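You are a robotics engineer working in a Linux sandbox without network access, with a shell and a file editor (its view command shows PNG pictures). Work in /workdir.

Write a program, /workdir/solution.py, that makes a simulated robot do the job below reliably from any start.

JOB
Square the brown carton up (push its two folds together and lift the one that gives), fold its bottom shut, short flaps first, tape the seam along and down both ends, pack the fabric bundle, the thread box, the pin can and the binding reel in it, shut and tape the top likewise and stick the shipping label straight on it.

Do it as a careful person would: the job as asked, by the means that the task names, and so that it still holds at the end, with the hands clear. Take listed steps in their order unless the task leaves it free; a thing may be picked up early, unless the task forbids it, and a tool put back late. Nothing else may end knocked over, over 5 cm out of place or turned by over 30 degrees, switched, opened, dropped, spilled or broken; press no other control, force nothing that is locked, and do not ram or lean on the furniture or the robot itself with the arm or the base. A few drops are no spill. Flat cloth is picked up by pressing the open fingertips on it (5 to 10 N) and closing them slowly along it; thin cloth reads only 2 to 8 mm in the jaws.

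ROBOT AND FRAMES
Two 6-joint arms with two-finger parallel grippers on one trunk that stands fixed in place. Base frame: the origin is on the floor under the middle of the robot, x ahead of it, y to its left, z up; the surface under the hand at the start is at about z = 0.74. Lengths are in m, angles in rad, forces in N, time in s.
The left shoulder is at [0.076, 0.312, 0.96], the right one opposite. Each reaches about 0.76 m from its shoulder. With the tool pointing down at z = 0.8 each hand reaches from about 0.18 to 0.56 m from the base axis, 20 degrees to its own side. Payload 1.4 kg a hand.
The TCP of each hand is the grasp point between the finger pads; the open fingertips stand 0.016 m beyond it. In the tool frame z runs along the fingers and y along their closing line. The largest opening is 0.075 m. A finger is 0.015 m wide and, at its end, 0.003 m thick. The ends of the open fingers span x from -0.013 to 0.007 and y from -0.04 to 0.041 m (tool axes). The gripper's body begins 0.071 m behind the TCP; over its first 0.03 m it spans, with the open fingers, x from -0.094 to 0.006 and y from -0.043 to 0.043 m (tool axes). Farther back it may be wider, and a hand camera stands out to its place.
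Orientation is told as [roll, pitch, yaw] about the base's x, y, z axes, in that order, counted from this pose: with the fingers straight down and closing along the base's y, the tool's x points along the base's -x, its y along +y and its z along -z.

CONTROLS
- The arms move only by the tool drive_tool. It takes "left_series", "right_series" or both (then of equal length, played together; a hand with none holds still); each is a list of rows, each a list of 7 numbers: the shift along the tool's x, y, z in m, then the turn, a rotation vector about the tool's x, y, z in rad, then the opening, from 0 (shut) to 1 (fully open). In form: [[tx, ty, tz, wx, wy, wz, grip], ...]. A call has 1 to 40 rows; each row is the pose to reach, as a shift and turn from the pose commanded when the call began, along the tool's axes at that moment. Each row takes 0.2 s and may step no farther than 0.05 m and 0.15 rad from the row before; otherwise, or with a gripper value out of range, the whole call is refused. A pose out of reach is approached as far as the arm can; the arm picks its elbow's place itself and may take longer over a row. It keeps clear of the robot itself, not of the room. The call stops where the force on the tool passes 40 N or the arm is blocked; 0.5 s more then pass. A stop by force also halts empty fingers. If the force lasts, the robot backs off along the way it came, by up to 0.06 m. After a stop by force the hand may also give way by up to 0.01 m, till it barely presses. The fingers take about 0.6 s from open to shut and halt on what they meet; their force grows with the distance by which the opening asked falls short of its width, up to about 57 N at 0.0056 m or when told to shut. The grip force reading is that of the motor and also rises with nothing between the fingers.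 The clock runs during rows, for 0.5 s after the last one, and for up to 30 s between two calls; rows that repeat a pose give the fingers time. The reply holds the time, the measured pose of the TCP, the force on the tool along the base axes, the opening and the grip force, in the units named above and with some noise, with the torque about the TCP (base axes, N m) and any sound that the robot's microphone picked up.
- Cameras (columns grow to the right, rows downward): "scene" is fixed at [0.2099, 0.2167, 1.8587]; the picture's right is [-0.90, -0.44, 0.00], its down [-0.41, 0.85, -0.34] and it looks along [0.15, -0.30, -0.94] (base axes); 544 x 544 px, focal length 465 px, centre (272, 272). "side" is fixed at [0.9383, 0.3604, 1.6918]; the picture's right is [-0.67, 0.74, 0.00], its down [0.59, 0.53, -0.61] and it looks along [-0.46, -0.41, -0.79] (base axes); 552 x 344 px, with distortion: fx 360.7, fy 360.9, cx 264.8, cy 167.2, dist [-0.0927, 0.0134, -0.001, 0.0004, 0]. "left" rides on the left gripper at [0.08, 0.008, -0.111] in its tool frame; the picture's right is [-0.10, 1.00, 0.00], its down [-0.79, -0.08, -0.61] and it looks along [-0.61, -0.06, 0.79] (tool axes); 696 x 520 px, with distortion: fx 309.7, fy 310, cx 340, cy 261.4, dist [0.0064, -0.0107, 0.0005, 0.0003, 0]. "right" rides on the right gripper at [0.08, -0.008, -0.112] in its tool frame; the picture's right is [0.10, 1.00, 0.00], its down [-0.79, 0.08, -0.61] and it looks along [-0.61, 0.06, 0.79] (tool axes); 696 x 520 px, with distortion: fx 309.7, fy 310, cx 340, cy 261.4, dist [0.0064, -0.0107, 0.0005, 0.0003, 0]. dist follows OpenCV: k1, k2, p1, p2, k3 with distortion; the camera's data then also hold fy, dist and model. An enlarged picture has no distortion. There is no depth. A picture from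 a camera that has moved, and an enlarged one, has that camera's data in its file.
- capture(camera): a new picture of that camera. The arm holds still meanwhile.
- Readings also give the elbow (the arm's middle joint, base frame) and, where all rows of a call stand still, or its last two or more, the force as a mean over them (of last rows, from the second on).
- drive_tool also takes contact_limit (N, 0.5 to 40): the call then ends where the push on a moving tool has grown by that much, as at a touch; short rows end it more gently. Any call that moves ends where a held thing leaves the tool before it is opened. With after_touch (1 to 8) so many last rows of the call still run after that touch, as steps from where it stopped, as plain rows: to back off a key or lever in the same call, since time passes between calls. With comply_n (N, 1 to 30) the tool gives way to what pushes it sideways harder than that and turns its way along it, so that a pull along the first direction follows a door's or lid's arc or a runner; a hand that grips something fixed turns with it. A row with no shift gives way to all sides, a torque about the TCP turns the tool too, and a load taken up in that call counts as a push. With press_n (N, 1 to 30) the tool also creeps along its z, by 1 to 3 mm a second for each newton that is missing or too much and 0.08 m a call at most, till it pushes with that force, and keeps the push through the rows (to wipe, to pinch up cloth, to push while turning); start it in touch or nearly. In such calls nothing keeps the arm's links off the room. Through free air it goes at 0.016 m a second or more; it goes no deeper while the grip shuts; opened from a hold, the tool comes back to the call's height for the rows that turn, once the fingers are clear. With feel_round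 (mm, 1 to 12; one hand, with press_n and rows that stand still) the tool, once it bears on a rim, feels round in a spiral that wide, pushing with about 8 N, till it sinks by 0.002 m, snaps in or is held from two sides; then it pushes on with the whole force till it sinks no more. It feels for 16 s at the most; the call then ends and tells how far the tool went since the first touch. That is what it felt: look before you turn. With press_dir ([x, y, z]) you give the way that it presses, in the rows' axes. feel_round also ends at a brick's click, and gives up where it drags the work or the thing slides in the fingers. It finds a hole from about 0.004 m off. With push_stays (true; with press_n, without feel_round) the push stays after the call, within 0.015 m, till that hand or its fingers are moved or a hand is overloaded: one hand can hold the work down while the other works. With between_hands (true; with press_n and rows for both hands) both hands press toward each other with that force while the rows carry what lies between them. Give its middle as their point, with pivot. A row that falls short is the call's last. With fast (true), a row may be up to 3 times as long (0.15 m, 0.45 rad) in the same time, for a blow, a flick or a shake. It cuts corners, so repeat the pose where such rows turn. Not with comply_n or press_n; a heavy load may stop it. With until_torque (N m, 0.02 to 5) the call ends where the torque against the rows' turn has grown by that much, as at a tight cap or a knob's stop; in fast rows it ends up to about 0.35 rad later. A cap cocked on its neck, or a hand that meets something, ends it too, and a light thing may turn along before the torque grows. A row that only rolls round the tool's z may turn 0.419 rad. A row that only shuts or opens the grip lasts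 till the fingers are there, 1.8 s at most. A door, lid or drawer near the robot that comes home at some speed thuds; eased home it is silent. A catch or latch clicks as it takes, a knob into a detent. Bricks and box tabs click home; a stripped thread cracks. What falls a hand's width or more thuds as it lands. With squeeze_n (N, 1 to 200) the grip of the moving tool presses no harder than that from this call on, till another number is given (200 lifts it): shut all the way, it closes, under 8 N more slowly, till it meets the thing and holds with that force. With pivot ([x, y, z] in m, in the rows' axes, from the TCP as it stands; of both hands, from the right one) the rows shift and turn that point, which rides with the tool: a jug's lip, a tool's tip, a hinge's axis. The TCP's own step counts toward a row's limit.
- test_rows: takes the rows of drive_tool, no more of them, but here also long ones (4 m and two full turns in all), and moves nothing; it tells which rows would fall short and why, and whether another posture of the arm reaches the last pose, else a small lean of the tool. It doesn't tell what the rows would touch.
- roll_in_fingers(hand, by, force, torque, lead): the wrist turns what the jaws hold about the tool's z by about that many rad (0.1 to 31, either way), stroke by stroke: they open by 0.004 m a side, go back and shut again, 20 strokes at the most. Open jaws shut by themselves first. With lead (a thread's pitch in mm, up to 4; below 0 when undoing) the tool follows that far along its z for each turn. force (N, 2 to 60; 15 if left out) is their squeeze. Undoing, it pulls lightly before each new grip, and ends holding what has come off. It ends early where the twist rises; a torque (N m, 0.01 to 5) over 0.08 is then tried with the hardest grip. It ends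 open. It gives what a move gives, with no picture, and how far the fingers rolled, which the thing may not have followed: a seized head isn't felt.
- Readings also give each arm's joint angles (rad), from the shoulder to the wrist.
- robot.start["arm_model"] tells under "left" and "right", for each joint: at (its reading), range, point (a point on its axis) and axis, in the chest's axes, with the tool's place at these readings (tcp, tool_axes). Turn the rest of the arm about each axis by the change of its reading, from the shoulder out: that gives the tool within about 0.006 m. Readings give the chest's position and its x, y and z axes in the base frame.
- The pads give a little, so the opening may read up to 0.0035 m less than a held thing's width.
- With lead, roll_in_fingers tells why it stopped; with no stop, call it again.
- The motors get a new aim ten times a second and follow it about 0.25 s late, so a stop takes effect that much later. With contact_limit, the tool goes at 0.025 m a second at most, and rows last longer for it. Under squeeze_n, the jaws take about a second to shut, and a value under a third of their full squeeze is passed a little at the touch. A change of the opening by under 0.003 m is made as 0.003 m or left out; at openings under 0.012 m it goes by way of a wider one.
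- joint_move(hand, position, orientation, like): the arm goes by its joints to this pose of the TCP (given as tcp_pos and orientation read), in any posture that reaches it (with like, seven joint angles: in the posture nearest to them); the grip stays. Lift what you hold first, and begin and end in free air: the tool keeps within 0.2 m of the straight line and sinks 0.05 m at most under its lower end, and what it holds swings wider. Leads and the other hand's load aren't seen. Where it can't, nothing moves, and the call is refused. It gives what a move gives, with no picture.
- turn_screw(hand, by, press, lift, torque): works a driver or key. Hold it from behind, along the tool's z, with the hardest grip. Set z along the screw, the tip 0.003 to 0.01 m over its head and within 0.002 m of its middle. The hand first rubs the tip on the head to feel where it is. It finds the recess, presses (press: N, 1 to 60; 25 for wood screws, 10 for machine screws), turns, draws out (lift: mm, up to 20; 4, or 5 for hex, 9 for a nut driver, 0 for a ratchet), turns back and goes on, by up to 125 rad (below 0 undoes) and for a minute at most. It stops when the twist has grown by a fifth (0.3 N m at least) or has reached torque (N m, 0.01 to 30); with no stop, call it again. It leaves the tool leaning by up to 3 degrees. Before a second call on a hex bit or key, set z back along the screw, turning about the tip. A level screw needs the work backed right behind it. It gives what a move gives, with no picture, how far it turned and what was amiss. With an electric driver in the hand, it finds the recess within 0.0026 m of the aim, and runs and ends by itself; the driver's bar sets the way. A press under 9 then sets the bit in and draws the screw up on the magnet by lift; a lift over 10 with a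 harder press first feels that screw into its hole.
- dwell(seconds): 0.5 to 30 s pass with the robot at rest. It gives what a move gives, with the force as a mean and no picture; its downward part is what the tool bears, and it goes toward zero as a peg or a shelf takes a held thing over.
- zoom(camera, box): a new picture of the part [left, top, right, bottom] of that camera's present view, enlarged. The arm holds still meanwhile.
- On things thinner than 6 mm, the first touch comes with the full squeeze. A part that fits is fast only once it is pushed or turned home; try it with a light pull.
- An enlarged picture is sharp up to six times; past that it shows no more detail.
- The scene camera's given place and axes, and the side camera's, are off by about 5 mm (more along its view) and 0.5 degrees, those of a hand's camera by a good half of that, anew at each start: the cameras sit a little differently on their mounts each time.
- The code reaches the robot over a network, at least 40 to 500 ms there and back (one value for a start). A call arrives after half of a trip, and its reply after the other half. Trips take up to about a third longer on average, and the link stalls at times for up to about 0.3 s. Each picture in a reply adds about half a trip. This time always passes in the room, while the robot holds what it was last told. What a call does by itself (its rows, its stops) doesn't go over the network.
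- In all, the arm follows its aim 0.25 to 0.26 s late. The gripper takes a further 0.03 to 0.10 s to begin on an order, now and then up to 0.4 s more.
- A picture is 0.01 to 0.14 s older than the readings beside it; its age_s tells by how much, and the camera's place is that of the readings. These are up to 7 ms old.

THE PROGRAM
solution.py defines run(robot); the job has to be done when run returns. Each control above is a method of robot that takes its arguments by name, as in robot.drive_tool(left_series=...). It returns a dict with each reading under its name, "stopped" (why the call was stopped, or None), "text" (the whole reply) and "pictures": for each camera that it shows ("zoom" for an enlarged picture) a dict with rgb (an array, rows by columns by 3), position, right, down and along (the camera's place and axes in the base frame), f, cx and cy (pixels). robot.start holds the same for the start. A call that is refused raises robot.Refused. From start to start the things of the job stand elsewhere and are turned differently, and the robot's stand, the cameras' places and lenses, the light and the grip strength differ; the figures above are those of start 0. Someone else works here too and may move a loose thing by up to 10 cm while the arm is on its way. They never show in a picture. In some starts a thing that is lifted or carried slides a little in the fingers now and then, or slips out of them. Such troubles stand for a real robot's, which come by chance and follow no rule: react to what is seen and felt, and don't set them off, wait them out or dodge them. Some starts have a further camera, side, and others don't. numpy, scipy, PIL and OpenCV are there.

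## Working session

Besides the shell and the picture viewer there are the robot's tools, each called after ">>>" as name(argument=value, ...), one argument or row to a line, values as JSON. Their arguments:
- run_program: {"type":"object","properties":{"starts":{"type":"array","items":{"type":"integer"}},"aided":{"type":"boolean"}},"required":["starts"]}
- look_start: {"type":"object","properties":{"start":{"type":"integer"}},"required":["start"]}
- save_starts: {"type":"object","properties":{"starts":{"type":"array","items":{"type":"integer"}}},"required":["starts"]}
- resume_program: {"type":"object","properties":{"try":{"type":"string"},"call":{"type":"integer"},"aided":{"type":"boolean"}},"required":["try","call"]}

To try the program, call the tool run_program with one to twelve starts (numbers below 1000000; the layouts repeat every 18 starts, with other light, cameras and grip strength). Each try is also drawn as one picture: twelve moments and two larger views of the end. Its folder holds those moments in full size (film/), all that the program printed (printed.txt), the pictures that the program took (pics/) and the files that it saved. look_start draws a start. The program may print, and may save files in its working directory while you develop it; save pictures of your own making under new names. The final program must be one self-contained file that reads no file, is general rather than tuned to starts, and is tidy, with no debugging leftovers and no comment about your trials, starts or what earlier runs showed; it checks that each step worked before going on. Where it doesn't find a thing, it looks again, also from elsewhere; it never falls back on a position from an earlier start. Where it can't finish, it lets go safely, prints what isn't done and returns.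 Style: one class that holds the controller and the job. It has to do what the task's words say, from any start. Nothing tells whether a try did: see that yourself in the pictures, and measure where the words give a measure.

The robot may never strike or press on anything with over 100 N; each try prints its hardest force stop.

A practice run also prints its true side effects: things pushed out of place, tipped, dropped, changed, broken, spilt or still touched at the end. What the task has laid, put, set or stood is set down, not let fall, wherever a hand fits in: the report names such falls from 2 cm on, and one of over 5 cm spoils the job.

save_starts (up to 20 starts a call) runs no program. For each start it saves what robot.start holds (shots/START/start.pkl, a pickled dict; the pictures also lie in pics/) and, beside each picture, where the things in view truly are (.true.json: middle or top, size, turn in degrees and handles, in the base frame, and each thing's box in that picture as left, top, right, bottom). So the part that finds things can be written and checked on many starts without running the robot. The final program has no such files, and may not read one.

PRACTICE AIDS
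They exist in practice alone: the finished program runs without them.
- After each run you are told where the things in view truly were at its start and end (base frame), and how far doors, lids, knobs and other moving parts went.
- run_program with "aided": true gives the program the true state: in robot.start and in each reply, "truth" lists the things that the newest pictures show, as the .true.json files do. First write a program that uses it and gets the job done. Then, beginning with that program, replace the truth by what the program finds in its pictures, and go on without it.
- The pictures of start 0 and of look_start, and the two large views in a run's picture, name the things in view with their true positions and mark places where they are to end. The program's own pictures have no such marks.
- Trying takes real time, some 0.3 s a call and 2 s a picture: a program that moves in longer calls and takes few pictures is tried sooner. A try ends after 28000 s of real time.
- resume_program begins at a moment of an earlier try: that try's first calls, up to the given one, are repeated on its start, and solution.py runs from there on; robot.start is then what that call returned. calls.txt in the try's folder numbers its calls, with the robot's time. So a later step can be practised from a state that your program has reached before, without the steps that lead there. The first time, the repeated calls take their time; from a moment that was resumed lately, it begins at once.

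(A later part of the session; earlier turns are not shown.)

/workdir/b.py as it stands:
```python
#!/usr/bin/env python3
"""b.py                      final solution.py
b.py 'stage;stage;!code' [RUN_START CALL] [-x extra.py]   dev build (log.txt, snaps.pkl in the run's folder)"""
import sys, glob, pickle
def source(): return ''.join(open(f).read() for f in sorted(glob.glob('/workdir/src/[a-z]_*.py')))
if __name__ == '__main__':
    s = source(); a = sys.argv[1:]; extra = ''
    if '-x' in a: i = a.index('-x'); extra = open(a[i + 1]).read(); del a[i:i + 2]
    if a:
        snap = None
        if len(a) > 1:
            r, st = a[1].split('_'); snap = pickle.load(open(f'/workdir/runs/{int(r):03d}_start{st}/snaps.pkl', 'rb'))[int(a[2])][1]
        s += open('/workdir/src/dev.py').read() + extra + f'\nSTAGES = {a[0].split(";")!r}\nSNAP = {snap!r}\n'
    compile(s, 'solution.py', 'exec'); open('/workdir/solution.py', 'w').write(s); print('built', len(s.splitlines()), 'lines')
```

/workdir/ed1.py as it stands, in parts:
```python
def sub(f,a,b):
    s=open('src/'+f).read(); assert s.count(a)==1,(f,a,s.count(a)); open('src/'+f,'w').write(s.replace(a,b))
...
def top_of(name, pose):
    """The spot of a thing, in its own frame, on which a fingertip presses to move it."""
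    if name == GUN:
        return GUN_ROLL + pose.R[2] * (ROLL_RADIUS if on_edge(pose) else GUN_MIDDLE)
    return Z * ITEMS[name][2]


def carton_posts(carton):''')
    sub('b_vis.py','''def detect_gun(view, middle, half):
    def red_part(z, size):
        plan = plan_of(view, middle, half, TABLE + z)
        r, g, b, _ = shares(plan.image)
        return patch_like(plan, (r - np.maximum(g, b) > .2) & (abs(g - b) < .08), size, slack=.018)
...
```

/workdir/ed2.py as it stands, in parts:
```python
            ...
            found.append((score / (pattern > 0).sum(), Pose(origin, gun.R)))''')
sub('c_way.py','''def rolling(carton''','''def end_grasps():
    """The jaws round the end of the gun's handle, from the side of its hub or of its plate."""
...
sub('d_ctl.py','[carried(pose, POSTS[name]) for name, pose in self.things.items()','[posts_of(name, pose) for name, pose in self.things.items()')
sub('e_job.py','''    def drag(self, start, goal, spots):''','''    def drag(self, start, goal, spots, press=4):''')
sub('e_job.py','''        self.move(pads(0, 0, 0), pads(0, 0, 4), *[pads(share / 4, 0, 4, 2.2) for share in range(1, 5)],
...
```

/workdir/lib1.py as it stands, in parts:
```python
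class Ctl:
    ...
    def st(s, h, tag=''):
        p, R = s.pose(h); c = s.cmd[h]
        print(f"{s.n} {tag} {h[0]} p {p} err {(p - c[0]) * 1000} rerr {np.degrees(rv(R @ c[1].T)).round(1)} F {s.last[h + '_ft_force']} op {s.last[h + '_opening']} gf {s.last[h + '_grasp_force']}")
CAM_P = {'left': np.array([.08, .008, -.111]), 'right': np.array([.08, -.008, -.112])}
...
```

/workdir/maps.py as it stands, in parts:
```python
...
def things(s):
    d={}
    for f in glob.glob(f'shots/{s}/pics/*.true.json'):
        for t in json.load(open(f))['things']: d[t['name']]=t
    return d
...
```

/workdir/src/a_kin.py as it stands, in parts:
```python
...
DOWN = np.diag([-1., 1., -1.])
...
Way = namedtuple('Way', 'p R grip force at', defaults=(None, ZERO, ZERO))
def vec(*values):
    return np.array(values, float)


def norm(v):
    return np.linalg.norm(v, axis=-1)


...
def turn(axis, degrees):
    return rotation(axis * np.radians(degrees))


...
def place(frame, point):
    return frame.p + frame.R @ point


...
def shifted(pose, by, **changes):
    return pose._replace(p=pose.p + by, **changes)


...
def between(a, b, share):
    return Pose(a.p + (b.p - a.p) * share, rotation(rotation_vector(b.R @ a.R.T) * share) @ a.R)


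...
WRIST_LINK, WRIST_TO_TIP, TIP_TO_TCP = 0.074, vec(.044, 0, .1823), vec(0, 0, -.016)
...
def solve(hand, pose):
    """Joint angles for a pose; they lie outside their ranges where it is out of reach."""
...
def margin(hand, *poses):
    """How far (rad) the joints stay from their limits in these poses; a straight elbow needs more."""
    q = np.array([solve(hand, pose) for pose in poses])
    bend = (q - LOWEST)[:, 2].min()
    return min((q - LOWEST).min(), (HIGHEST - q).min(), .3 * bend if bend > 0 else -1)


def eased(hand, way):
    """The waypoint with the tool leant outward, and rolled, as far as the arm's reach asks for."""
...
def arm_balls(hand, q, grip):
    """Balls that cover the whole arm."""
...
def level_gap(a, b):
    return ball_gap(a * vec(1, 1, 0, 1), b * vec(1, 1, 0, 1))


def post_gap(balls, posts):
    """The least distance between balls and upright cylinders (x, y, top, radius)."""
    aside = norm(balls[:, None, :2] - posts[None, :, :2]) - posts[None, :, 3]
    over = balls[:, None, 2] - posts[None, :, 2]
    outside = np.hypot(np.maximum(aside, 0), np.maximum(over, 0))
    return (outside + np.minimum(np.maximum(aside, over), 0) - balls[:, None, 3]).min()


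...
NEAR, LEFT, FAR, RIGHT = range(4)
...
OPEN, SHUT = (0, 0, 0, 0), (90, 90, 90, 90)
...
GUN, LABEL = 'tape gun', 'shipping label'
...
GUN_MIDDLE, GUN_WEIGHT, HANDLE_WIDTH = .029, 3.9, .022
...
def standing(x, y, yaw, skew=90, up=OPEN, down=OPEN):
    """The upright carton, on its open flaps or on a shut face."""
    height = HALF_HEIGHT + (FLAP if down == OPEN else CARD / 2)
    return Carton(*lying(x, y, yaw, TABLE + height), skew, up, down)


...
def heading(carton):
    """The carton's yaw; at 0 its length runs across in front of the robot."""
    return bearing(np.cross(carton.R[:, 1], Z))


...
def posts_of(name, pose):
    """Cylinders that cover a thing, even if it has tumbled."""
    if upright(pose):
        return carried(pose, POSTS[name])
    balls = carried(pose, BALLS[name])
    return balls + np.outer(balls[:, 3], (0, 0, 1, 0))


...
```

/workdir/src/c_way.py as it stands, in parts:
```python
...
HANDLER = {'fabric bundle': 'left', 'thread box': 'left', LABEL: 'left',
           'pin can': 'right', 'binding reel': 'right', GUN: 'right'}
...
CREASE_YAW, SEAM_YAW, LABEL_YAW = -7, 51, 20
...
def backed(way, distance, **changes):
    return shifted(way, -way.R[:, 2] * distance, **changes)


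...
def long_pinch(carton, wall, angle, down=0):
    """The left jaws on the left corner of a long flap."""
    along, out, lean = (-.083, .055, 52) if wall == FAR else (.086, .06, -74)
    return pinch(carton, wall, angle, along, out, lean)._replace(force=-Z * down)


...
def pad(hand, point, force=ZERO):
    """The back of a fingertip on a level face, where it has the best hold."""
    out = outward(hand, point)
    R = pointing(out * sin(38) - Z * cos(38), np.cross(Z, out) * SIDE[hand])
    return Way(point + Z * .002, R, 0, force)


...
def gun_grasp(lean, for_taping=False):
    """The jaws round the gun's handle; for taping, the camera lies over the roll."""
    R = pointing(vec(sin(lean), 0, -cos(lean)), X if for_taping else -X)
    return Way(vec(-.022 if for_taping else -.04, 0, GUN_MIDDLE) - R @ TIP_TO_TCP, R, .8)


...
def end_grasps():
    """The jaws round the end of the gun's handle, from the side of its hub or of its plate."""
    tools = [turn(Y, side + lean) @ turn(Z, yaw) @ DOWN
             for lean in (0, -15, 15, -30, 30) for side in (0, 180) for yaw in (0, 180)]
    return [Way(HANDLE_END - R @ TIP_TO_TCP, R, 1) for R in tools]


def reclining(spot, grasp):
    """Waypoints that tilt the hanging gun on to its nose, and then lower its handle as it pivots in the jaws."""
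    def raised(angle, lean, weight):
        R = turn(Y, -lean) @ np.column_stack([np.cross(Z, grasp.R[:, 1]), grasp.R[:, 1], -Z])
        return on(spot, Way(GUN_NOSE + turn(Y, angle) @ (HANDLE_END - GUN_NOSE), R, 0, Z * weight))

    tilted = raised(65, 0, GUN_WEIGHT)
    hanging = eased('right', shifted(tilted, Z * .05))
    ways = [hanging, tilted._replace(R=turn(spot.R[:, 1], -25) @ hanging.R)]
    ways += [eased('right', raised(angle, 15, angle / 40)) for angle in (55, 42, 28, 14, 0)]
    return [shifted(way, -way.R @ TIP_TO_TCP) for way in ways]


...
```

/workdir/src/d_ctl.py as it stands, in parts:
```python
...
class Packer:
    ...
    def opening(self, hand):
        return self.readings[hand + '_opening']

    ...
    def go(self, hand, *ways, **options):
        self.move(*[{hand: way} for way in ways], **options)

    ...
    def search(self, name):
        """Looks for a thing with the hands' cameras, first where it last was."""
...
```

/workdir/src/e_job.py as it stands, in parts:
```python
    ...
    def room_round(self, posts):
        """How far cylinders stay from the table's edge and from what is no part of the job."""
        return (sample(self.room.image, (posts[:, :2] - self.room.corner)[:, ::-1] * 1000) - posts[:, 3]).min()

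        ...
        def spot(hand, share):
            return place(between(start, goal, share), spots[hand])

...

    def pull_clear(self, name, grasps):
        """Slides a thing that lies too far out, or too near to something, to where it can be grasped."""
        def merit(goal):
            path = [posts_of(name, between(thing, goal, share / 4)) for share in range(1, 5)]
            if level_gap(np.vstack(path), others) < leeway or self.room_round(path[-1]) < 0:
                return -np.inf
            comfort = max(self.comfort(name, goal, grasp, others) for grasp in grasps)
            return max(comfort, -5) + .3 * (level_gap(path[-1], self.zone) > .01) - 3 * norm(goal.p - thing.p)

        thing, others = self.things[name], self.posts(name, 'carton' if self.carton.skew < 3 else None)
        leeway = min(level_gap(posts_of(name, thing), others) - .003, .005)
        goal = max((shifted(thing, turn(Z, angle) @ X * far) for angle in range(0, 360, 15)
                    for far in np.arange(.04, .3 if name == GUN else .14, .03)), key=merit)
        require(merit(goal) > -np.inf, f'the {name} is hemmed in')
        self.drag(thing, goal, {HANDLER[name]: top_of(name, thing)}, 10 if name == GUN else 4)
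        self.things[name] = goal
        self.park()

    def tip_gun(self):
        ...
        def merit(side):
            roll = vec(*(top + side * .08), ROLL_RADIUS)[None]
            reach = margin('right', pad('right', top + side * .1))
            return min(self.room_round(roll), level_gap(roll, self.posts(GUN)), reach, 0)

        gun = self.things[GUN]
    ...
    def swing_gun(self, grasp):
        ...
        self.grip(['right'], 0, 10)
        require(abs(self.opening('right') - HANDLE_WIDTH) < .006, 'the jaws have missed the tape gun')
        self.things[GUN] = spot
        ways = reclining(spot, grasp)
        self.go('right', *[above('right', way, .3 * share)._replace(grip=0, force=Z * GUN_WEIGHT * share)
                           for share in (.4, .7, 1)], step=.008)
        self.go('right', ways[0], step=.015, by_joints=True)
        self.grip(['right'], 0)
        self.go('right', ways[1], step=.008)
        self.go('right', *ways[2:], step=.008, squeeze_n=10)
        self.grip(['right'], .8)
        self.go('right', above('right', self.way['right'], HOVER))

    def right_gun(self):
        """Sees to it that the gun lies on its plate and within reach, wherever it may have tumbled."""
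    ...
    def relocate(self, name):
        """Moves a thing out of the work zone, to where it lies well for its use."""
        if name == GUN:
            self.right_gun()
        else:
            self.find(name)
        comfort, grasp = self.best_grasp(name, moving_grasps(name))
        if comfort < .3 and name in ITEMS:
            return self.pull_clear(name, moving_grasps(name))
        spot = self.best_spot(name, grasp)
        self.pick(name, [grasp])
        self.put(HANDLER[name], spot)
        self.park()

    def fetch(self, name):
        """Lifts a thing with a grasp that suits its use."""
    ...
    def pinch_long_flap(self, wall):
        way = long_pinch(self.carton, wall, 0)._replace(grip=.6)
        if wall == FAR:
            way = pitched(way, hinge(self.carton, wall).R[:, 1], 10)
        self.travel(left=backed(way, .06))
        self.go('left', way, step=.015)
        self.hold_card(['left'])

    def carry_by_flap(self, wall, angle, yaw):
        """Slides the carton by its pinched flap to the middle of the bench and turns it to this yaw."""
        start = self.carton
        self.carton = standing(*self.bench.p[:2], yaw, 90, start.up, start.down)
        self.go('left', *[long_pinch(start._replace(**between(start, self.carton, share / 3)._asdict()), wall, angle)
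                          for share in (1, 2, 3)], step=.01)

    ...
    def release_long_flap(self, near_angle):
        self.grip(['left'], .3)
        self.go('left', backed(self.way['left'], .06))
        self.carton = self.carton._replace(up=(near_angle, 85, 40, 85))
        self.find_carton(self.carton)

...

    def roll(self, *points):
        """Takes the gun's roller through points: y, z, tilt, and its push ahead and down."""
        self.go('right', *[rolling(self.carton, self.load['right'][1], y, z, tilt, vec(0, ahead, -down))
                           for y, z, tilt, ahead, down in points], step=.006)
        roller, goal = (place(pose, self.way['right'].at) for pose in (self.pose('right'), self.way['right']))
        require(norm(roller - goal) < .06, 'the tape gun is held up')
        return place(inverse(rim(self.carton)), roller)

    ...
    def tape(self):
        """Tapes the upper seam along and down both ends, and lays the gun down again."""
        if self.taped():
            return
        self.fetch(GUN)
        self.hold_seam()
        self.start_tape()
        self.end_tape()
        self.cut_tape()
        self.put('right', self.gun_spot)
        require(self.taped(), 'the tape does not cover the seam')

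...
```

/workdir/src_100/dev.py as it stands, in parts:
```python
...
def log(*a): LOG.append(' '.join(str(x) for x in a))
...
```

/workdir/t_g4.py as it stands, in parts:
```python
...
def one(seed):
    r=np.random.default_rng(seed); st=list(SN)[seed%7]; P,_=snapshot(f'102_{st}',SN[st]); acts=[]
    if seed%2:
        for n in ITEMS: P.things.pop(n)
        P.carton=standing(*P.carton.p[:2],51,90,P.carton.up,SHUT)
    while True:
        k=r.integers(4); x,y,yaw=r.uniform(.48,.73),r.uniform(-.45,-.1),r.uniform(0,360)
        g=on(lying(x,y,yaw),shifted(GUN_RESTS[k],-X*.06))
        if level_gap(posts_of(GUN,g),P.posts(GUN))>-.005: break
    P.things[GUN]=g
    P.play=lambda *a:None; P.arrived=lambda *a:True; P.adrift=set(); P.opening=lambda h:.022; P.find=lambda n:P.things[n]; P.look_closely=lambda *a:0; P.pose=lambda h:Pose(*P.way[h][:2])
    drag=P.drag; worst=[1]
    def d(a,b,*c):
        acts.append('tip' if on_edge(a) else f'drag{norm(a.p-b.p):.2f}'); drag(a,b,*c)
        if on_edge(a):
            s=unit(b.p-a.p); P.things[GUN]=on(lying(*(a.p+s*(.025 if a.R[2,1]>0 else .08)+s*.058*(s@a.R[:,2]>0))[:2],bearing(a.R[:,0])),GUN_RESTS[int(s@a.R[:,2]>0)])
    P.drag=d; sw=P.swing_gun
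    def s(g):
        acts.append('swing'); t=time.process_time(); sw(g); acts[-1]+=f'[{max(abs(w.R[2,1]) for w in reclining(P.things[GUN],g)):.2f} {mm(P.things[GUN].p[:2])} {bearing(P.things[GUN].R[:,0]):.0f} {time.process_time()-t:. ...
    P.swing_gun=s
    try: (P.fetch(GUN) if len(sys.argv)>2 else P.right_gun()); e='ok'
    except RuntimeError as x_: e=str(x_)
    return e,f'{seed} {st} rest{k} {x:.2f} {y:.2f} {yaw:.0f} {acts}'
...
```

View /workdir/v/m.png

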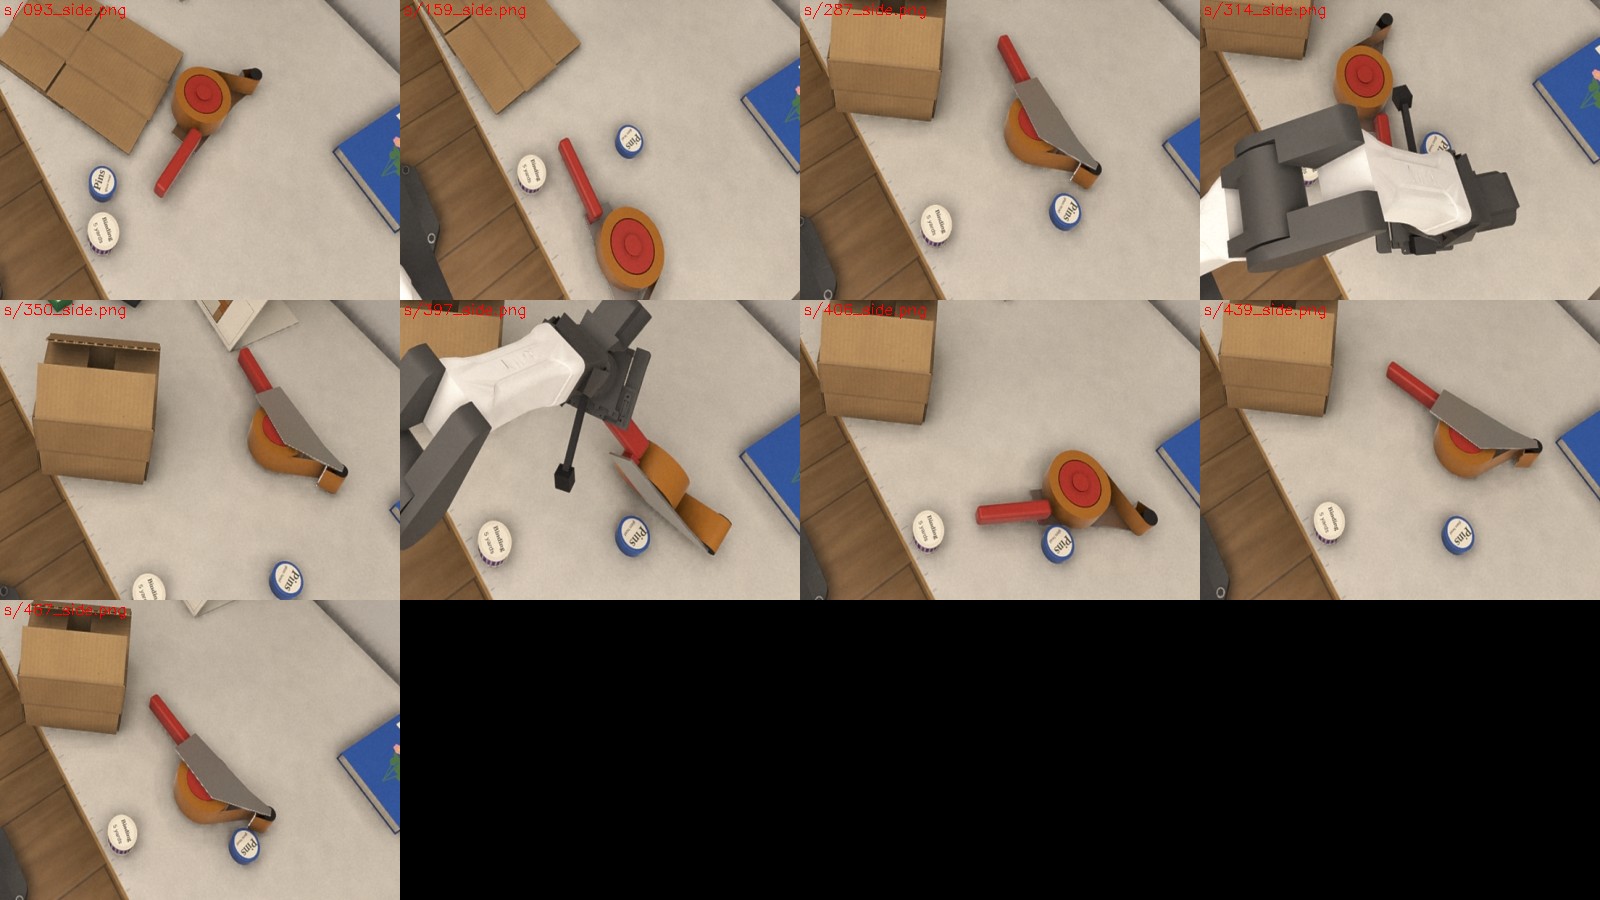

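View /workdir/runs/106_start266/film.png

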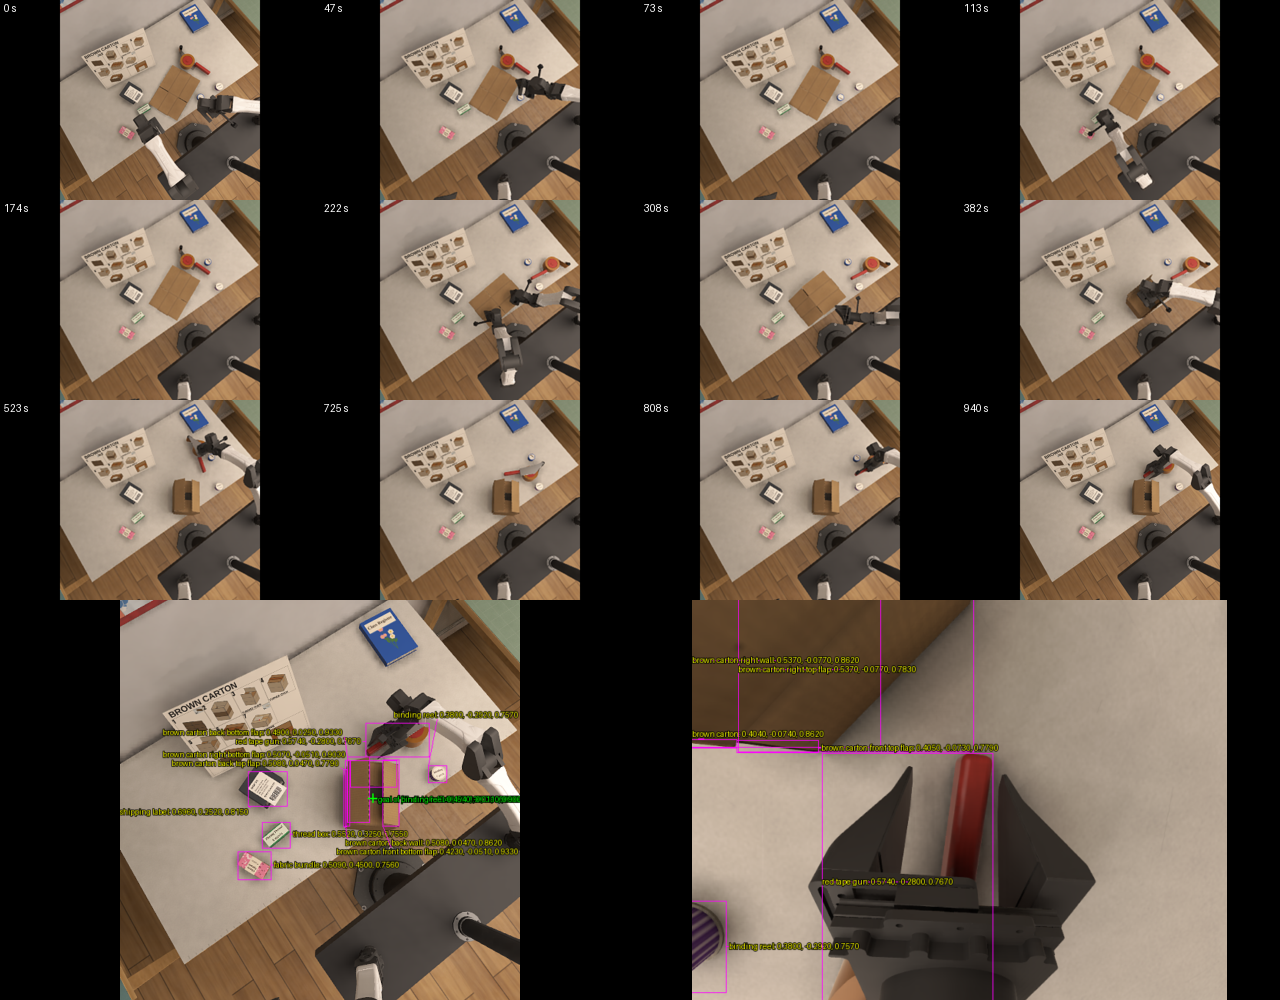

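```bash
cd /workdir && export OMP_NUM_THREADS=1
python3 - <<'E'
from ed1 import sub
sub('c_way.py', """    tools = [turn(Y, side + lean) @ turn(Z, yaw) @ DOWN
             for lean in (0, -15, 15, -30, 30) for side in (0, 180) for yaw in (0, 180)]
""", """    tools = [turn(X, side) @ gun_grasp(lean, camera_ahead).R for lean in (0, 15, -15, 30, -30, 45)
             for side in (0, 180) for camera_ahead in (False, True) if camera_ahead or lean >= 0]
""")
sub('c_way.py', """    tilted = raised(65, 0, GUN_WEIGHT)
    hanging = eased('right', shifted(tilted, Z * .05))
    ways = [hanging, tilted._replace(R=turn(spot.R[:, 1], -25) @ hanging.R)]
    ways += [eased('right', raised(angle, 15, angle / 40)) for angle in (55, 42, 28, 14, 0)]
    return [shifted(way, -way.R @ TIP_TO_TCP) for way in ways]
""", """    hanging = eased('right', shifted(raised(65, 0, GUN_WEIGHT), Z * .05))
    tilted = [raised(angle, 0, GUN_WEIGHT)._replace(R=turn(spot.R[:, 1], -36) @ hanging.R) for angle in (65, 52)]
    lowered = [eased('right', raised(angle, 15, angle / 40)) for angle in (42, 28, 14, 0)]
    return [shifted(way, -way.R @ TIP_TO_TCP) for way in (hanging, *tilted, *lowered)]
""")
sub('c_way.py', """    return Way(point + Z * .002, R, 0, force)
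""", """    return eased(hand, Way(point + Z * .002, R, 0, force))
""")
sub('e_job.py', """        self.go('right', ways[1], step=.008)
        self.go('right', *ways[2:], step=.008, squeeze_n=10)
""", """        self.go('right', *ways[1:3], step=.008)
        self.go('right', *ways[3:], step=.008, squeeze_n=10)
""")
E
cat sn.py | head -40; grep -h -B8 "^== tape @" runs/09[0-9]*/log.txt runs/102*/log.txt | grep -c .; python3 - <<'E'
import glob,re
for f in sorted(glob.glob('runs/09*/log.txt')+glob.glob('runs/102*/log.txt')):
    b=None;c=None;o=[]
    for l in open(f):
        if m:=re.search(r'bench \[(-?\d+) (-?\d+)',l): b=int(m[1]),int(m[2])
        if m:=re.search(r'SEEN C\[(-?\d+) (-?\d+) \d+\] y(-?[\d.]+)',l): c=int(m[1]),int(m[2]),float(m[3])
        if l.startswith('== tape @') and b and c: o.append((c[0]-b[0],c[1]-b[1],c[2]))
    if o: print(f,o)
E
```

```text
import b; exec(b.source()+open('src/dev.py').read())
def snapshot(run,n):
    r,st=run.split('_'); s=pickle.load(open(f'runs/{int(r):03d}_start{st}/snaps.pkl','rb'))[n][1]
    P=Packer.__new__(Packer); _,t,d=pickle.loads(zlib.decompress(base64.b64decode(s))); P.__dict__.update(fancy(d)); return P,t
import json, glob
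from PIL import Image
def picture(f):
    f=f.rsplit('.',1)[0]; d=json.load(open(f+'.json')); d['rgb']=np.array(Image.open(f+'.png').convert('RGB')); return view_of(d)
def blockgap(balls,blk):
    ax=np.array([unit(v) for v in blk[1:]]); h=norm(blk[1:]); d=abs((balls[:,:3]-blk[0])@ax.T)-h
    return (norm(np.maximum(d,0))-balls[:,3])
def overviews(d):
    """all overviews (4 tiles) of a run folder: {number of last tile: view}"""
    fs=sorted(glob.glob(d+'/pics/*_zoom.json')); js=[json.load(open(f)) for f in fs]; f0=json.load(open(d+'/pics/000_scene.json')); out={}; i=0
    while i+3<len(js):
        if all(abs(j['f']/f0['f']-js[i]['f']/f0['f'])<1e-3 for j in js[i:i+4]) and abs(js[i]['cx']-f0['cx']*js[i]['f']/f0['f'])<2 and abs(js[i]['cy']-f0['cy']*js[i]['f']/f0['f'])<2 and js[i+1]['cx']<js[i]['cx']-99 and js[i+2]['cy']<js[i]['cy']-99:
            out[int(fs[i+3].split('/')[-1][:3])]=(lambda i=i: view_of({**js[i],'rgb':np.vstack([np.hstack([np.array(Image.open(fs[k][:-4]+'png').convert('RGB')) for k in (r,r+1)]) for r in (i,i+2)])})); i+=4
        else: i+=1
    return out
239
runs/090_start114/log.txt [(4, -6, 51.2), (4, -2, 50.6)]
runs/090_start115/log.txt [(8, 0, 52.3)]
runs/090_start14/log.txt [(3, 0, 50.3)]
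runs/091_start115/log.txt [(9, 1, 52.7), (19, 5, 53.5), (22, 3, 53.5)]
runs/091_start14/log.txt [(1, 0, 50.3)]
runs/092_start117/log.txt [(1, -3, 51.3), (7, 0, 51.1)]
runs/092_start14/log.txt [(-1, -2, 50.5), (0, -2, 49.5)]
runs/095_start207/log.txt [(0, -6, 51.1), (-2, -7, 49.6), (-2, -7, 49.6)]
runs/095_start213/log.txt [(5, 1, 51.9), (12, 2, 51.7)]
runs/102_start216/log.txt [(7, -8, 51.2)]
runs/102_start265/log.txt [(5, -3, 50.7)]
runs/102_start266/log.txt [(-1, 1, 49.9)]
runs/102_start268/log.txt [(-1, 1, 52.5)]
runs/102_start269/log.txt [(2, 0, 52.0)]
runs/102_start270/log.txt [(4, -7, 50.6)]
runs/102_start274/log.txt [(4, 3, 50.9)]
```

```bash
cd /workdir && export OMP_NUM_THREADS=1 && python3 - <<'E'
from ed1 import sub
sub('e_job.py', """    def pull_clear(self, name, grasps):
""", """    def pad_room(self, hand, *points):
        \"\"\"How far the arm falls short of getting a fingertip to these points past the carton, as a figure below 0.\"\"\"
        ways, posts = [pad(hand, point) for point in points], carton_posts(self.carton)
        return min(0, margin(hand, *ways), *[post_gap(arm_balls(hand, solve(hand, way), 0), posts) for way in ways])

    def pull_clear(self, name, grasps):
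""")
sub('e_job.py', """            path = [posts_of(name, between(thing, goal, share / 4)) for share in range(1, 5)]
            if level_gap(np.vstack(path), others) < leeway or self.room_round(path[-1]) < 0:
                return -np.inf
            comfort = max(self.comfort(name, goal, grasp, others) for grasp in grasps)
            return max(comfort, -5) + .3 * (level_gap(path[-1], self.zone) > .01) - 3 * norm(goal.p - thing.p)

        thing, others = self.things[name], self.posts(name, 'carton' if self.carton.skew < 3 else None)
        leeway = min(level_gap(posts_of(name, thing), others) - .003, .005)
""", """            poses = [between(thing, goal, share / 4) for share in range(1, 5)]
            path = [posts_of(name, pose) for pose in poses]
            if level_gap(np.vstack(path), others) < leeway or self.room_round(path[-1]) < 0:
                return -np.inf
            comfort = [max(-5, *[self.comfort(name, pose, grasp, others) for grasp in grasps]) for pose in poses[2:]]
            return (np.mean(comfort) + 100 * self.pad_room(HANDLER[name], *[place(pose, top) for pose in poses])
                    + .3 * (level_gap(path[-1], self.zone) > .01) - 3 * norm(goal.p - thing.p))

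        thing, others = self.things[name], self.posts(name, 'carton' if self.carton.skew < 3 else None)
        top, leeway = top_of(name, thing), min(level_gap(posts_of(name, thing), others) - .003, .005)
""")
sub('e_job.py', """{HANDLER[name]: top_of(name, thing)}, 10""", """{HANDLER[name]: top}, 10""")
sub('e_job.py', """            reach = margin('right', pad('right', top + side * .1))
            return min(self.room_round(roll), level_gap(roll, self.posts(GUN)), reach, 0)
""", """            reach = self.pad_room('right', top + side * .1 - Z * .04)
            return min(self.room_round(roll), level_gap(roll, self.posts(GUN)), reach)
""")
sub('e_job.py', """        way = long_pinch(self.carton, wall, 0)._replace(grip=.6)
""", """        way = long_pinch(self.carton, wall, self.carton.up[wall])._replace(grip=.6)
""")
sub('e_job.py', """    def roll(self, *points):
""", """    def bring_back(self):
        \"\"\"Takes the carton by its near flap to where the gun can follow the seam, if it has been pushed away.\"\"\"
        if norm((self.carton.p - self.bench.p)[:2]) > .04 or abs(heading(self.carton) - SEAM_YAW) > 8:
            self.pinch_long_flap(NEAR)
            self.carry_by_flap(NEAR, 47, SEAM_YAW)
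            self.release_long_flap(47)

    def roll(self, *points):
""")
sub('e_job.py', """            return
        self.fetch(GUN)
""", """            return
        self.right_gun()
        self.bring_back()
        self.fetch(GUN)
""")
E
sed -i 's/P.look_closely=lambda \*a:0;/P.look_closely=lambda *a:0; P.find_carton=lambda *a:P.park();/' t_g4.py
cat > t_g5.py <<'E'
from sn import *
for x in (.36,.41,.455,.5):
  for y in (-.1,-.05,0,.05):
    print(x,y,[f"{min(margin('left',w,backed(w,.06)),.99):5.2f}" for yaw in (25,35,45,51,60,70,80) for w in [long_pinch(standing(x,y,yaw),NEAR,47)]])
E
python3 t_g5.py; time python3 t_g4.py 'range(40)'
```

```text
0.36 -0.1 [' 0.35', ' 0.24', ' 0.20', ' 0.21', ' 0.28', ' 0.43', ' 0.45']
0.36 -0.05 [' 0.30', ' 0.15', ' 0.08', ' 0.08', ' 0.12', ' 0.25', ' 0.44']
0.36 0 [' 0.32', ' 0.12', ' 0.01', '-0.01', ' 0.00', ' 0.09', ' 0.26']
0.36 0.05 [' 0.17', ' 0.16', ' 0.01', '-0.03', '-0.05', '-0.02', ' 0.11']
0.41 -0.1 [' 0.53', ' 0.39', ' 0.32', ' 0.31', ' 0.35', ' 0.47', ' 0.58']
0.41 -0.05 [' 0.48', ' 0.31', ' 0.21', ' 0.18', ' 0.20', ' 0.29', ' 0.45']
0.41 0 [' 0.32', ' 0.28', ' 0.14', ' 0.09', ' 0.08', ' 0.14', ' 0.27']
0.41 0.05 [' 0.18', ' 0.31', ' 0.12', ' 0.05', ' 0.00', ' 0.02', ' 0.11']
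0.455 -0.1 [' 0.56', ' 0.54', ' 0.45', ' 0.42', ' 0.44', ' 0.53', ' 0.56']
0.455 -0.05 [' 0.45', ' 0.47', ' 0.35', ' 0.31', ' 0.30', ' 0.36', ' 0.50']
0.455 0 [' 0.31', ' 0.44', ' 0.28', ' 0.22', ' 0.18', ' 0.22', ' 0.32']
0.455 0.05 [' 0.19', ' 0.37', ' 0.27', ' 0.18', ' 0.11', ' 0.10', ' 0.17']
0.5 -0.1 [' 0.51', ' 0.55', ' 0.57', ' 0.56', ' 0.56', ' 0.56', ' 0.53']
0.5 -0.05 [' 0.42', ' 0.57', ' 0.50', ' 0.45', ' 0.42', ' 0.46', ' 0.58']
0.5 0 [' 0.30', ' 0.52', ' 0.45', ' 0.38', ' 0.32', ' 0.33', ' 0.41']
0.5 0.05 [' 0.20', ' 0.37', ' 0.43', ' 0.34', ' 0.25', ' 0.22', ' 0.27']
ok 0 216 rest3 0.55 -0.44 6 ['tip'] 0s
ok 1 265 rest1 0.72 -0.40 342 ['swing[0.16 [370 -400] 60 4s]'] 4s
ok 2 266 rest1 0.63 -0.20 68 ['swing[0.11 [580 -200] 20 1s]'] 1s
ok 3 268 rest3 0.54 -0.17 210 ['tip', 'drag0.19', 'swing[0.02 [460 -320] 0 4s]'] 5s
ok 4 269 rest2 0.61 -0.11 29 ['tip', 'swing[0.20 [430 -360] 60 1s]'] 1s
ok 5 270 rest2 0.68 -0.27 103 ['tip', 'drag0.16'] 1s
ok 6 274 rest1 0.57 -0.32 135 ['drag0.07', 'swing[0.03 [490 -480] -20 3s]'] 4s
ok 7 216 rest3 0.70 -0.18 81 ['tip', 'swing[0.16 [370 -400] 60 4s]'] 4s
ok 8 265 rest2 0.73 -0.34 284 ['tip', 'drag0.19', 'swing[0.16 [400 -400] -100 3s]'] 4s
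ok 9 266 rest2 0.49 -0.30 175 ['tip', 'swing[0.21 [460 -400] 60 3s]'] 3s
ok 10 268 rest3 0.61 -0.40 248 ['tip'] 0s
ok 11 269 rest0 0.60 -0.24 10 [] 0s
ok 12 270 rest2 0.72 -0.38 65 ['tip', 'drag0.19'] 1s
ok 13 274 rest3 0.69 -0.17 94 ['tip', 'swing[0.01 [460 -440] -20 4s]'] 4s
ok 14 216 rest3 0.64 -0.26 274 ['tip', 'drag0.25'] 2s
ok 15 265 rest3 0.68 -0.33 16 ['tip', 'swing[0.16 [370 -400] 60 4s]'] 4s
the tape gun does not come to lie on its pla 16 266 rest3 0.65 -0.40 249 ['tip', 'drag0.10', 'drag0.04', 'drag0.04', 'drag0.04', 'drag0.04'] 3s
ok 17 268 rest3 0.53 -0.31 154 ['tip', 'drag0.13', 'swing[0.16 [370 -400] 60 4s]'] 5s
ok 18 269 rest1 0.72 -0.25 232 ['drag0.25', 'drag0.07', 'swing[0.02 [460 -320] 0 1s]'] 2s
ok 19 270 rest2 0.71 -0.35 22 ['tip'] 0s
ok 20 274 rest3 0.60 -0.41 188 ['tip', 'drag0.19', 'swing[0.21 [430 -400] -120 3s]'] 4s
ok 21 216 rest1 0.63 -0.20 32 ['swing[0.16 [370 -400] 60 4s]'] 4s
ok 22 265 rest3 0.53 -0.42 235 ['tip', 'swing[0.21 [460 -400] 60 3s]'] 4s
ok 23 266 rest0 0.64 -0.40 41 [] 0s
ok 24 268 rest1 0.58 -0.25 182 ['drag0.25', 'swing[0.02 [490 -440] -20 3s]'] 4s
ok 25 269 rest2 0.48 -0.37 132 ['tip', 'swing[0.15 [340 -480] 40 4s]'] 4s
ok 26 270 rest3 0.54 -0.43 257 ['tip'] 0s
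ok 27 274 rest0 0.56 -0.41 116 ['drag0.07', 'swing[0.15 [370 -440] -100 4s]'] 5s
ok 28 216 rest2 0.70 -0.18 12 ['tip'] 0s
ok 29 265 rest3 0.61 -0.27 95 ['tip', 'drag0.19'] 1s
the tape gun does not come to lie on its pla 30 266 rest0 0.68 -0.15 118 ['drag0.13', 'drag0.10', 'drag0.04', 'drag0.04', 'drag0.04', 'drag0.04'] 2s
ok 31 268 rest2 0.50 -0.21 170 ['tip', 'swing[0.16 [370 -400] 60 4s]'] 4s
ok 32 269 rest3 0.62 -0.32 116 ['tip', 'swing[0.01 [430 -600] -40 1s]'] 1s
ok 33 270 rest1 0.63 -0.32 272 ['drag0.10', 'swing[0.00 [430 -440] -20 4s]'] 5s
ok 34 274 rest0 0.70 -0.37 234 ['drag0.28'] 1s
ok 35 216 rest1 0.50 -0.45 163 ['drag0.04', 'swing[0.01 [460 -440] -20 4s]'] 5s
ok 36 265 rest0 0.65 -0.27 193 ['drag0.19', 'swing[0.21 [460 -400] 60 3s]'] 4s
ok 37 266 rest0 0.65 -0.43 253 ['drag0.16'] 1s
ok 38 268 rest0 0.54 -0.20 228 ['drag0.10', 'swing[0.25 [490 -400] 60 3s]'] 4s
ok 39 269 rest3 0.61 -0.40 110 ['tip', 'swing[0.00 [370 -560] -40 4s]'] 4s
real	1m45.197s
user	1m44.845s
sys	0m0.196s
```

```bash
cd /workdir && export OMP_NUM_THREADS=1 && python3 - <<'E'
from ed1 import sub
sub('e_job.py', """        if norm((self.carton.p - self.bench.p)[:2]) > .04 or abs(heading(self.carton) - SEAM_YAW) > 8:
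            self.pinch""", """        astray = norm((self.carton.p - self.bench.p)[:2]) > .04 or abs(heading(self.carton) - SEAM_YAW) > 8
        if astray and self.carton.up != SHUT:
            self.pinch""")
import glob,re
for f in sorted(glob.glob('runs/08[3-9]*/log.txt')+glob.glob('runs/09*/log.txt')+glob.glob('runs/10*/log.txt')):
    o=[]
    for l in open(f):
        if re.match(r'\d+ push ',l) and (m:=re.search(r' t(\d+) s(\d+)',l)): o.append(f"{m[1]}/{m[2]}"+('!' if 'stopped' in l else ''))
    if o: print(f[5:-8],*o)
E
```

```text
083_start19 0/2 0/2 3/2 7/2 25/27
083_start20 0/2 0/2 3/2 7/2 12/2 34/36
083_start25 0/2 0/2 3/2 8/2 26/28
083_start30 0/2 0/2 3/2 8/2 26/28
083_start33 0/2 0/2 2/2 7/2 23/26 39/42
083_start39 0/2 0/2 3/2 7/2 12/2 37/39
084_start20 0/2 0/2 3/2 7/2 12/2 38/40
084_start23 0/2 0/2 3/2 8/2 26/28
084_start28 0/2 0/2 3/2 8/2 26/28
084_start38 0/2 0/2 2/2 8/2 22/24 37/40
084_start48 0/2 0/2 3/2 8/2 12/2 37/39
084_start51 0/2 0/2 2/2 7/2 12/2 16/2 64/67
089_start114 0/2 0/2 3/2 8/2 25/27
089_start115 0/2 0/2 3/2 8/2 26/28
091_start115 0/2 0/2 3/2 8/2 26/28
091_start14 0/2 0/2 3/2 8/2 12/2 33/35
092_start117 0/2 0/2 3/2 7/2 12/2 34/36
092_start14 0/2 0/2 3/2 7/2 12/2 3/5! 0/4 0/4 5/10 14/19 24/29
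095_start207 0/2 0/2 3/2 7/2 12/2 28/27 72/74
095_start213 0/2 0/2 3/2 7/2 22/24 39/42
102_start216 0/2 0/2 3/2 7/2 12/2 38/41
102_start265 0/2 0/2 3/2 8/2 12/2 35/38
102_start266 0/2 0/2 3/2 7/2 12/2 32/34
102_start268 0/2 0/2 3/2 8/2 13/2 30/30 62/64
102_start269 0/2 0/2 3/2 7/2 12/2 38/40
102_start270 0/2 0/2 3/2 7/2 13/2 36/38
102_start274 1/2 1/2 3/2 8/2 12/2 37/39
106_start265 0/2 0/2 3/2 8/2 12/2 37/39
106_start266 0/2 0/2 3/2 8/2 12/2 0/4! 0/4 0/4 5/9 15/19 26/30
106_start274 0/2 0/2 3/2 7/2 12/2 1/5! 0/4 0/4 5/9 15/19 26/31
62:CTX6: b.py 'stage;stage;!code' [RUN_START CALL] [-x extra.py] = dev build (src/dev.py writes log.txt + snaps.pkl into the run folder; snapshots at each stage start, keyed by call no.); b.py alone = final. dr.py 'stages' [starts] [-v] = dry run (Q=-q quiet; cache /tmp/mapN.pkl).
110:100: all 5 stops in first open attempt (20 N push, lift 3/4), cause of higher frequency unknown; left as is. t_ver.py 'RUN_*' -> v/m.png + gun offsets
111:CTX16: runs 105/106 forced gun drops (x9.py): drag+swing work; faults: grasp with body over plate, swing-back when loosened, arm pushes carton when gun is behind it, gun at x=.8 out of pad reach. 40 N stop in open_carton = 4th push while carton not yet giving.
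```

```bash
cd /workdir && export OMP_NUM_THREADS=1 && python3 - <<'E'
s=open('src/dev.py').read()
s=s.replace("""o{self.opening(h) * 1000:.1f}\"""","""o{self.opening(h) * 1000:.1f}" + (f" F{np.round(r[h + '_ft_force']).astype(int)}{norm(vec(*r[h + '_ft_force'])):.0f}" if fr in ('push', 'open_carton') else '')""")
open('src/dev.py','w').write(s)
E
python3 b.py "open_carton" 106_274 77
```

```text
built 2308 lines
```

>>> resume_program(
  try="106_start274",
  call=77,
  aided=true,
)

```text
start 274: the program ran to its end; ended at 180 s after 20 calls; force stops 0; side effects: none; picture: runs/107_start274/film.png
truly, at the start (base frame, m): brown carton middle [0.449, 0.078, 0.742], turned -89.0 degrees; fabric bundle middle [0.431, 0.345, 0.756], turned -139.0 degrees; brown carton inside top [0.411, 0.078, 0.821], turned -89.0 degrees; thread box middle [0.568, 0.265, 0.755], turned -95.0 degrees; pin can middle [0.378, -0.235, 0.753], turned -85.0 degrees; binding reel middle [0.378, -0.338, 0.757], turned -12.0 degrees; shipping label middle [0.672, 0.247, 0.815], turned -115.0 degrees; brown carton back bottom flap middle [0.368, -0.079, 0.751], turned to 0.0 degrees (shut 90.0, open 0.0); brown carton back wall middle [0.451, -0.077, 0.751], turned to 178.0 degrees (shut 90.0, open 0.0); brown carton front bottom flap middle [0.366, 0.077, 0.742], turned to 0.0 degrees (shut 90.0, open 0.0); brown carton left bottom flap middle [0.369, 0.101, 0.748], turned to 0.0 degrees (shut 90.0, open 0.0); brown carton left wall middle [0.449, 0.102, 0.748], turned to 2.0 degrees (shut 90.0, open 0.0); brown carton back top flap middle [0.534, -0.076, 0.751], turned to 0.0 degrees (shut 90.0, open 0.0); brown carton front top flap middle [0.532,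 0.08, 0.742], turned to 0.0 degrees (shut 90.0, open 0.0); brown carton left top flap middle [0.528, 0.103, 0.748], turned to 0.0 degrees (shut 90.0, open 0.0); red tape gun middle [0.599, -0.28, 0.769], turned 1.0 degrees
truly, at the end (base frame, m): brown carton middle [0.489, 0.071, 0.742], turned -90.0 degrees; fabric bundle middle [0.431, 0.345, 0.756], turned -139.0 degrees; brown carton inside top [0.451, 0.071, 0.821], turned -90.0 degrees; thread box middle [0.622, 0.342, 0.755], turned -96.0 degrees; pin can middle [0.378, -0.235, 0.753], turned -85.0 degrees; binding reel middle [0.378, -0.338, 0.757], turned -12.0 degrees; shipping label middle [0.672, 0.247, 0.815], turned -115.0 degrees; red tape gun middle [0.435, -0.446, 0.769], turned -120.0 degrees
truly, parts that move: brown carton back bottom flap turns from 90 (shut) to 0 (open) degrees: 0 at the start, 0 to 0 on the way, -0 at the end; brown carton back wall turns from 90 (shut) to 0 (open) degrees: 178 at the start, 77 to 178 on the way, 146.5 at the end; brown carton front bottom flap turns from 90 (shut) to 0 (open) degrees: 0 at the start, 0 to 0 on the way, 0 at the end; brown carton left bottom flap turns from 90 (shut) to 0 (open) degrees: 0 at the start, 0 to 0.1 on the way, 0.1 at the end; brown carton left wall turns from 90 (shut) to 0 (open) degrees: 2 at the start, 2 to 103 on the way, 33.5 at the end; brown carton back top flap turns from 90 (shut) to 0 (open) degrees: 0 at the start, 0 to 0 on the way, 0 at the end; brown carton front top flap turns from 90 (shut) to 0 (open) degrees: 0 at the start, 0 to 0.1 on the way, 0 at the end; brown carton left top flap turns from 90 (shut) to 0 (open) degrees: 0 at the start, 0 to 0.1 on the way, 0.1 at the end
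```

```bash
cd /workdir; cut -c1-220 runs/107_start274/log.txt
```

```text
== open_carton @78
79   SEEN C[443 1 746] y0.7 s2.0 up(0, 0, 0, 0) fit 0.72 true C[450 1 746] y1 t0 s2  0s
80 travel  l[440 125 779] e[-1 4 -4] r1 o0.0 r[443 -120 783] e[-1 0 1] r0 o0.0 C[450 1 746] y1 t0 s2  
81 drag  l[476 122 749] e[-4 2 -3] r1 o0.0 r[483 -120 755] e[3 0 2] r1 o0.0 C[488 0 746] y2 t0 s2  
82 drag  l[480 121 782] e[0 1 0] r0 o0.0 r[483 -121 783] e[3 -1 1] r0 o0.0 C[488 -1 746] y1 t0 s2  
83 travel  l[174 545 989] e[0 0 -1] r0 o0.0 r[174 -547 989] e[0 -2 -1] r0 o0.0 C[488 -1 746] y1 t0 s2  
84   SEEN C[480 -1 746] y0.9 s2.0 up(0, 0, 0, 0) fit 0.81 true C[488 -1 746] y1 t0 s2  0s
85 travel  l[475 195 777] e[-2 0 -1] r1 o37.6 r[482 -195 782] e[-1 0 2] r0 o0.0 C[488 -1 746] y1 t0 s2  
86 open_carton  l[476 193 739] e[-1 -2 16] r1 o37.4 F[-6  2 12]14 r[480 -193 740] e[-3 2 15] r0 o0.0 F[-10  -3  10]14 C[488 -1 746] y1 t0 s2  
87 push  l[481 174 742] e[4 5 7] r1 o37.6 F[-5  4  1]7 r[479 -192 741] e[-4 1 1] r1 o0.0 F[-5 -3  5]8 C[490 -10 746] y0 t0 s2  
88 push  l[481 172 743] e[4 3 8] r1 o37.6 F[ 2 10  0]10 r[479 -188 741] e[-4 5 1] r1 o0.0 F[-7 -9  7]13 C[490 -10 746] y0 t0 s2  
89 push  l[475 171 760] e[-2 4 -5] r1 o37.6 F[-2 12 -3]12 r[479 -188 742] e[-4 5 2] r1 o0.0 F[ 1 -9  5]10 C[486 -10 755] y1 t3 s2  
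90 push  l[475 167 791] e[-2 3 -4] r1 o37.6 F[ 0 16 -2]16 r[479 -185 742] e[-4 8 2] r1 o0.0 F[ -2 -12   6]13 C[486 -11 770] y1 t8 s2  
91 push  l[476 161 818] e[-2 4 -7] r1 o37.6 F[-4 21  1]21 r[479 -184 742] e[-3 9 2] r1 o0.0 F[  3 -19   7]20 C[487 -12 784] y1 t12 s2  
92 push  l[477 129 865] e[-1 -19 9] r4 o37.6 F[ 1 15  8]17 r[479 -185 742] e[-4 8 2] r1 o0.0 F[  0 -18   4]18 C[488 -30 809] y1 t38 s40  
93 open_carton  l[480 -68 941] e[-1 -8 0] r2 o37.7 F[-6  4  0]8 r[479 -195 742] e[-3 3 2] r1 o0.0 F[-4  0  5]7 C[488 -135 844] y-1 t102 s103  
94 open_carton  l[475 149 841] e[-2 0 -2] r0 o37.6 F[ 0 -1  3]3 r[480 -194 741] e[-3 4 1] r1 o0.0 F[-6 -2  6]8 C[489 -25 798] y0 t32 s32  
95 open_carton  l[477 174 882] e[-1 1 -1] r0 o37.6 F[ 2 -2 -2]3 r[484 -219 777] e[1 4 -3] r0 o0.0 F[ 4  2 -3]5 C[489 6 787] y0 t0 s34  
96 travel  l[171 544 989] e[-3 -1 -1] r0 o37.6 r[172 -546 989] e[-2 -1 -1] r0 o0.0 C[489 6 787] y0 t0 s34  
97   SEEN C[481 7 787] y-0.0 s34.3 up(0, 0, 0, 0) fit 0.81 true C[489 6 787] y0 t0 s34  0s
== end @97
```

```bash
cd /workdir && export OMP_NUM_THREADS=1 && python3 b.py "!job(self,stop='tape');!STOP.__setitem__(0,None);!drops(self,2);!job(self,'tape',stop='lay_on_side')" -x x9.py
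```

```text
built 2336 lines
```

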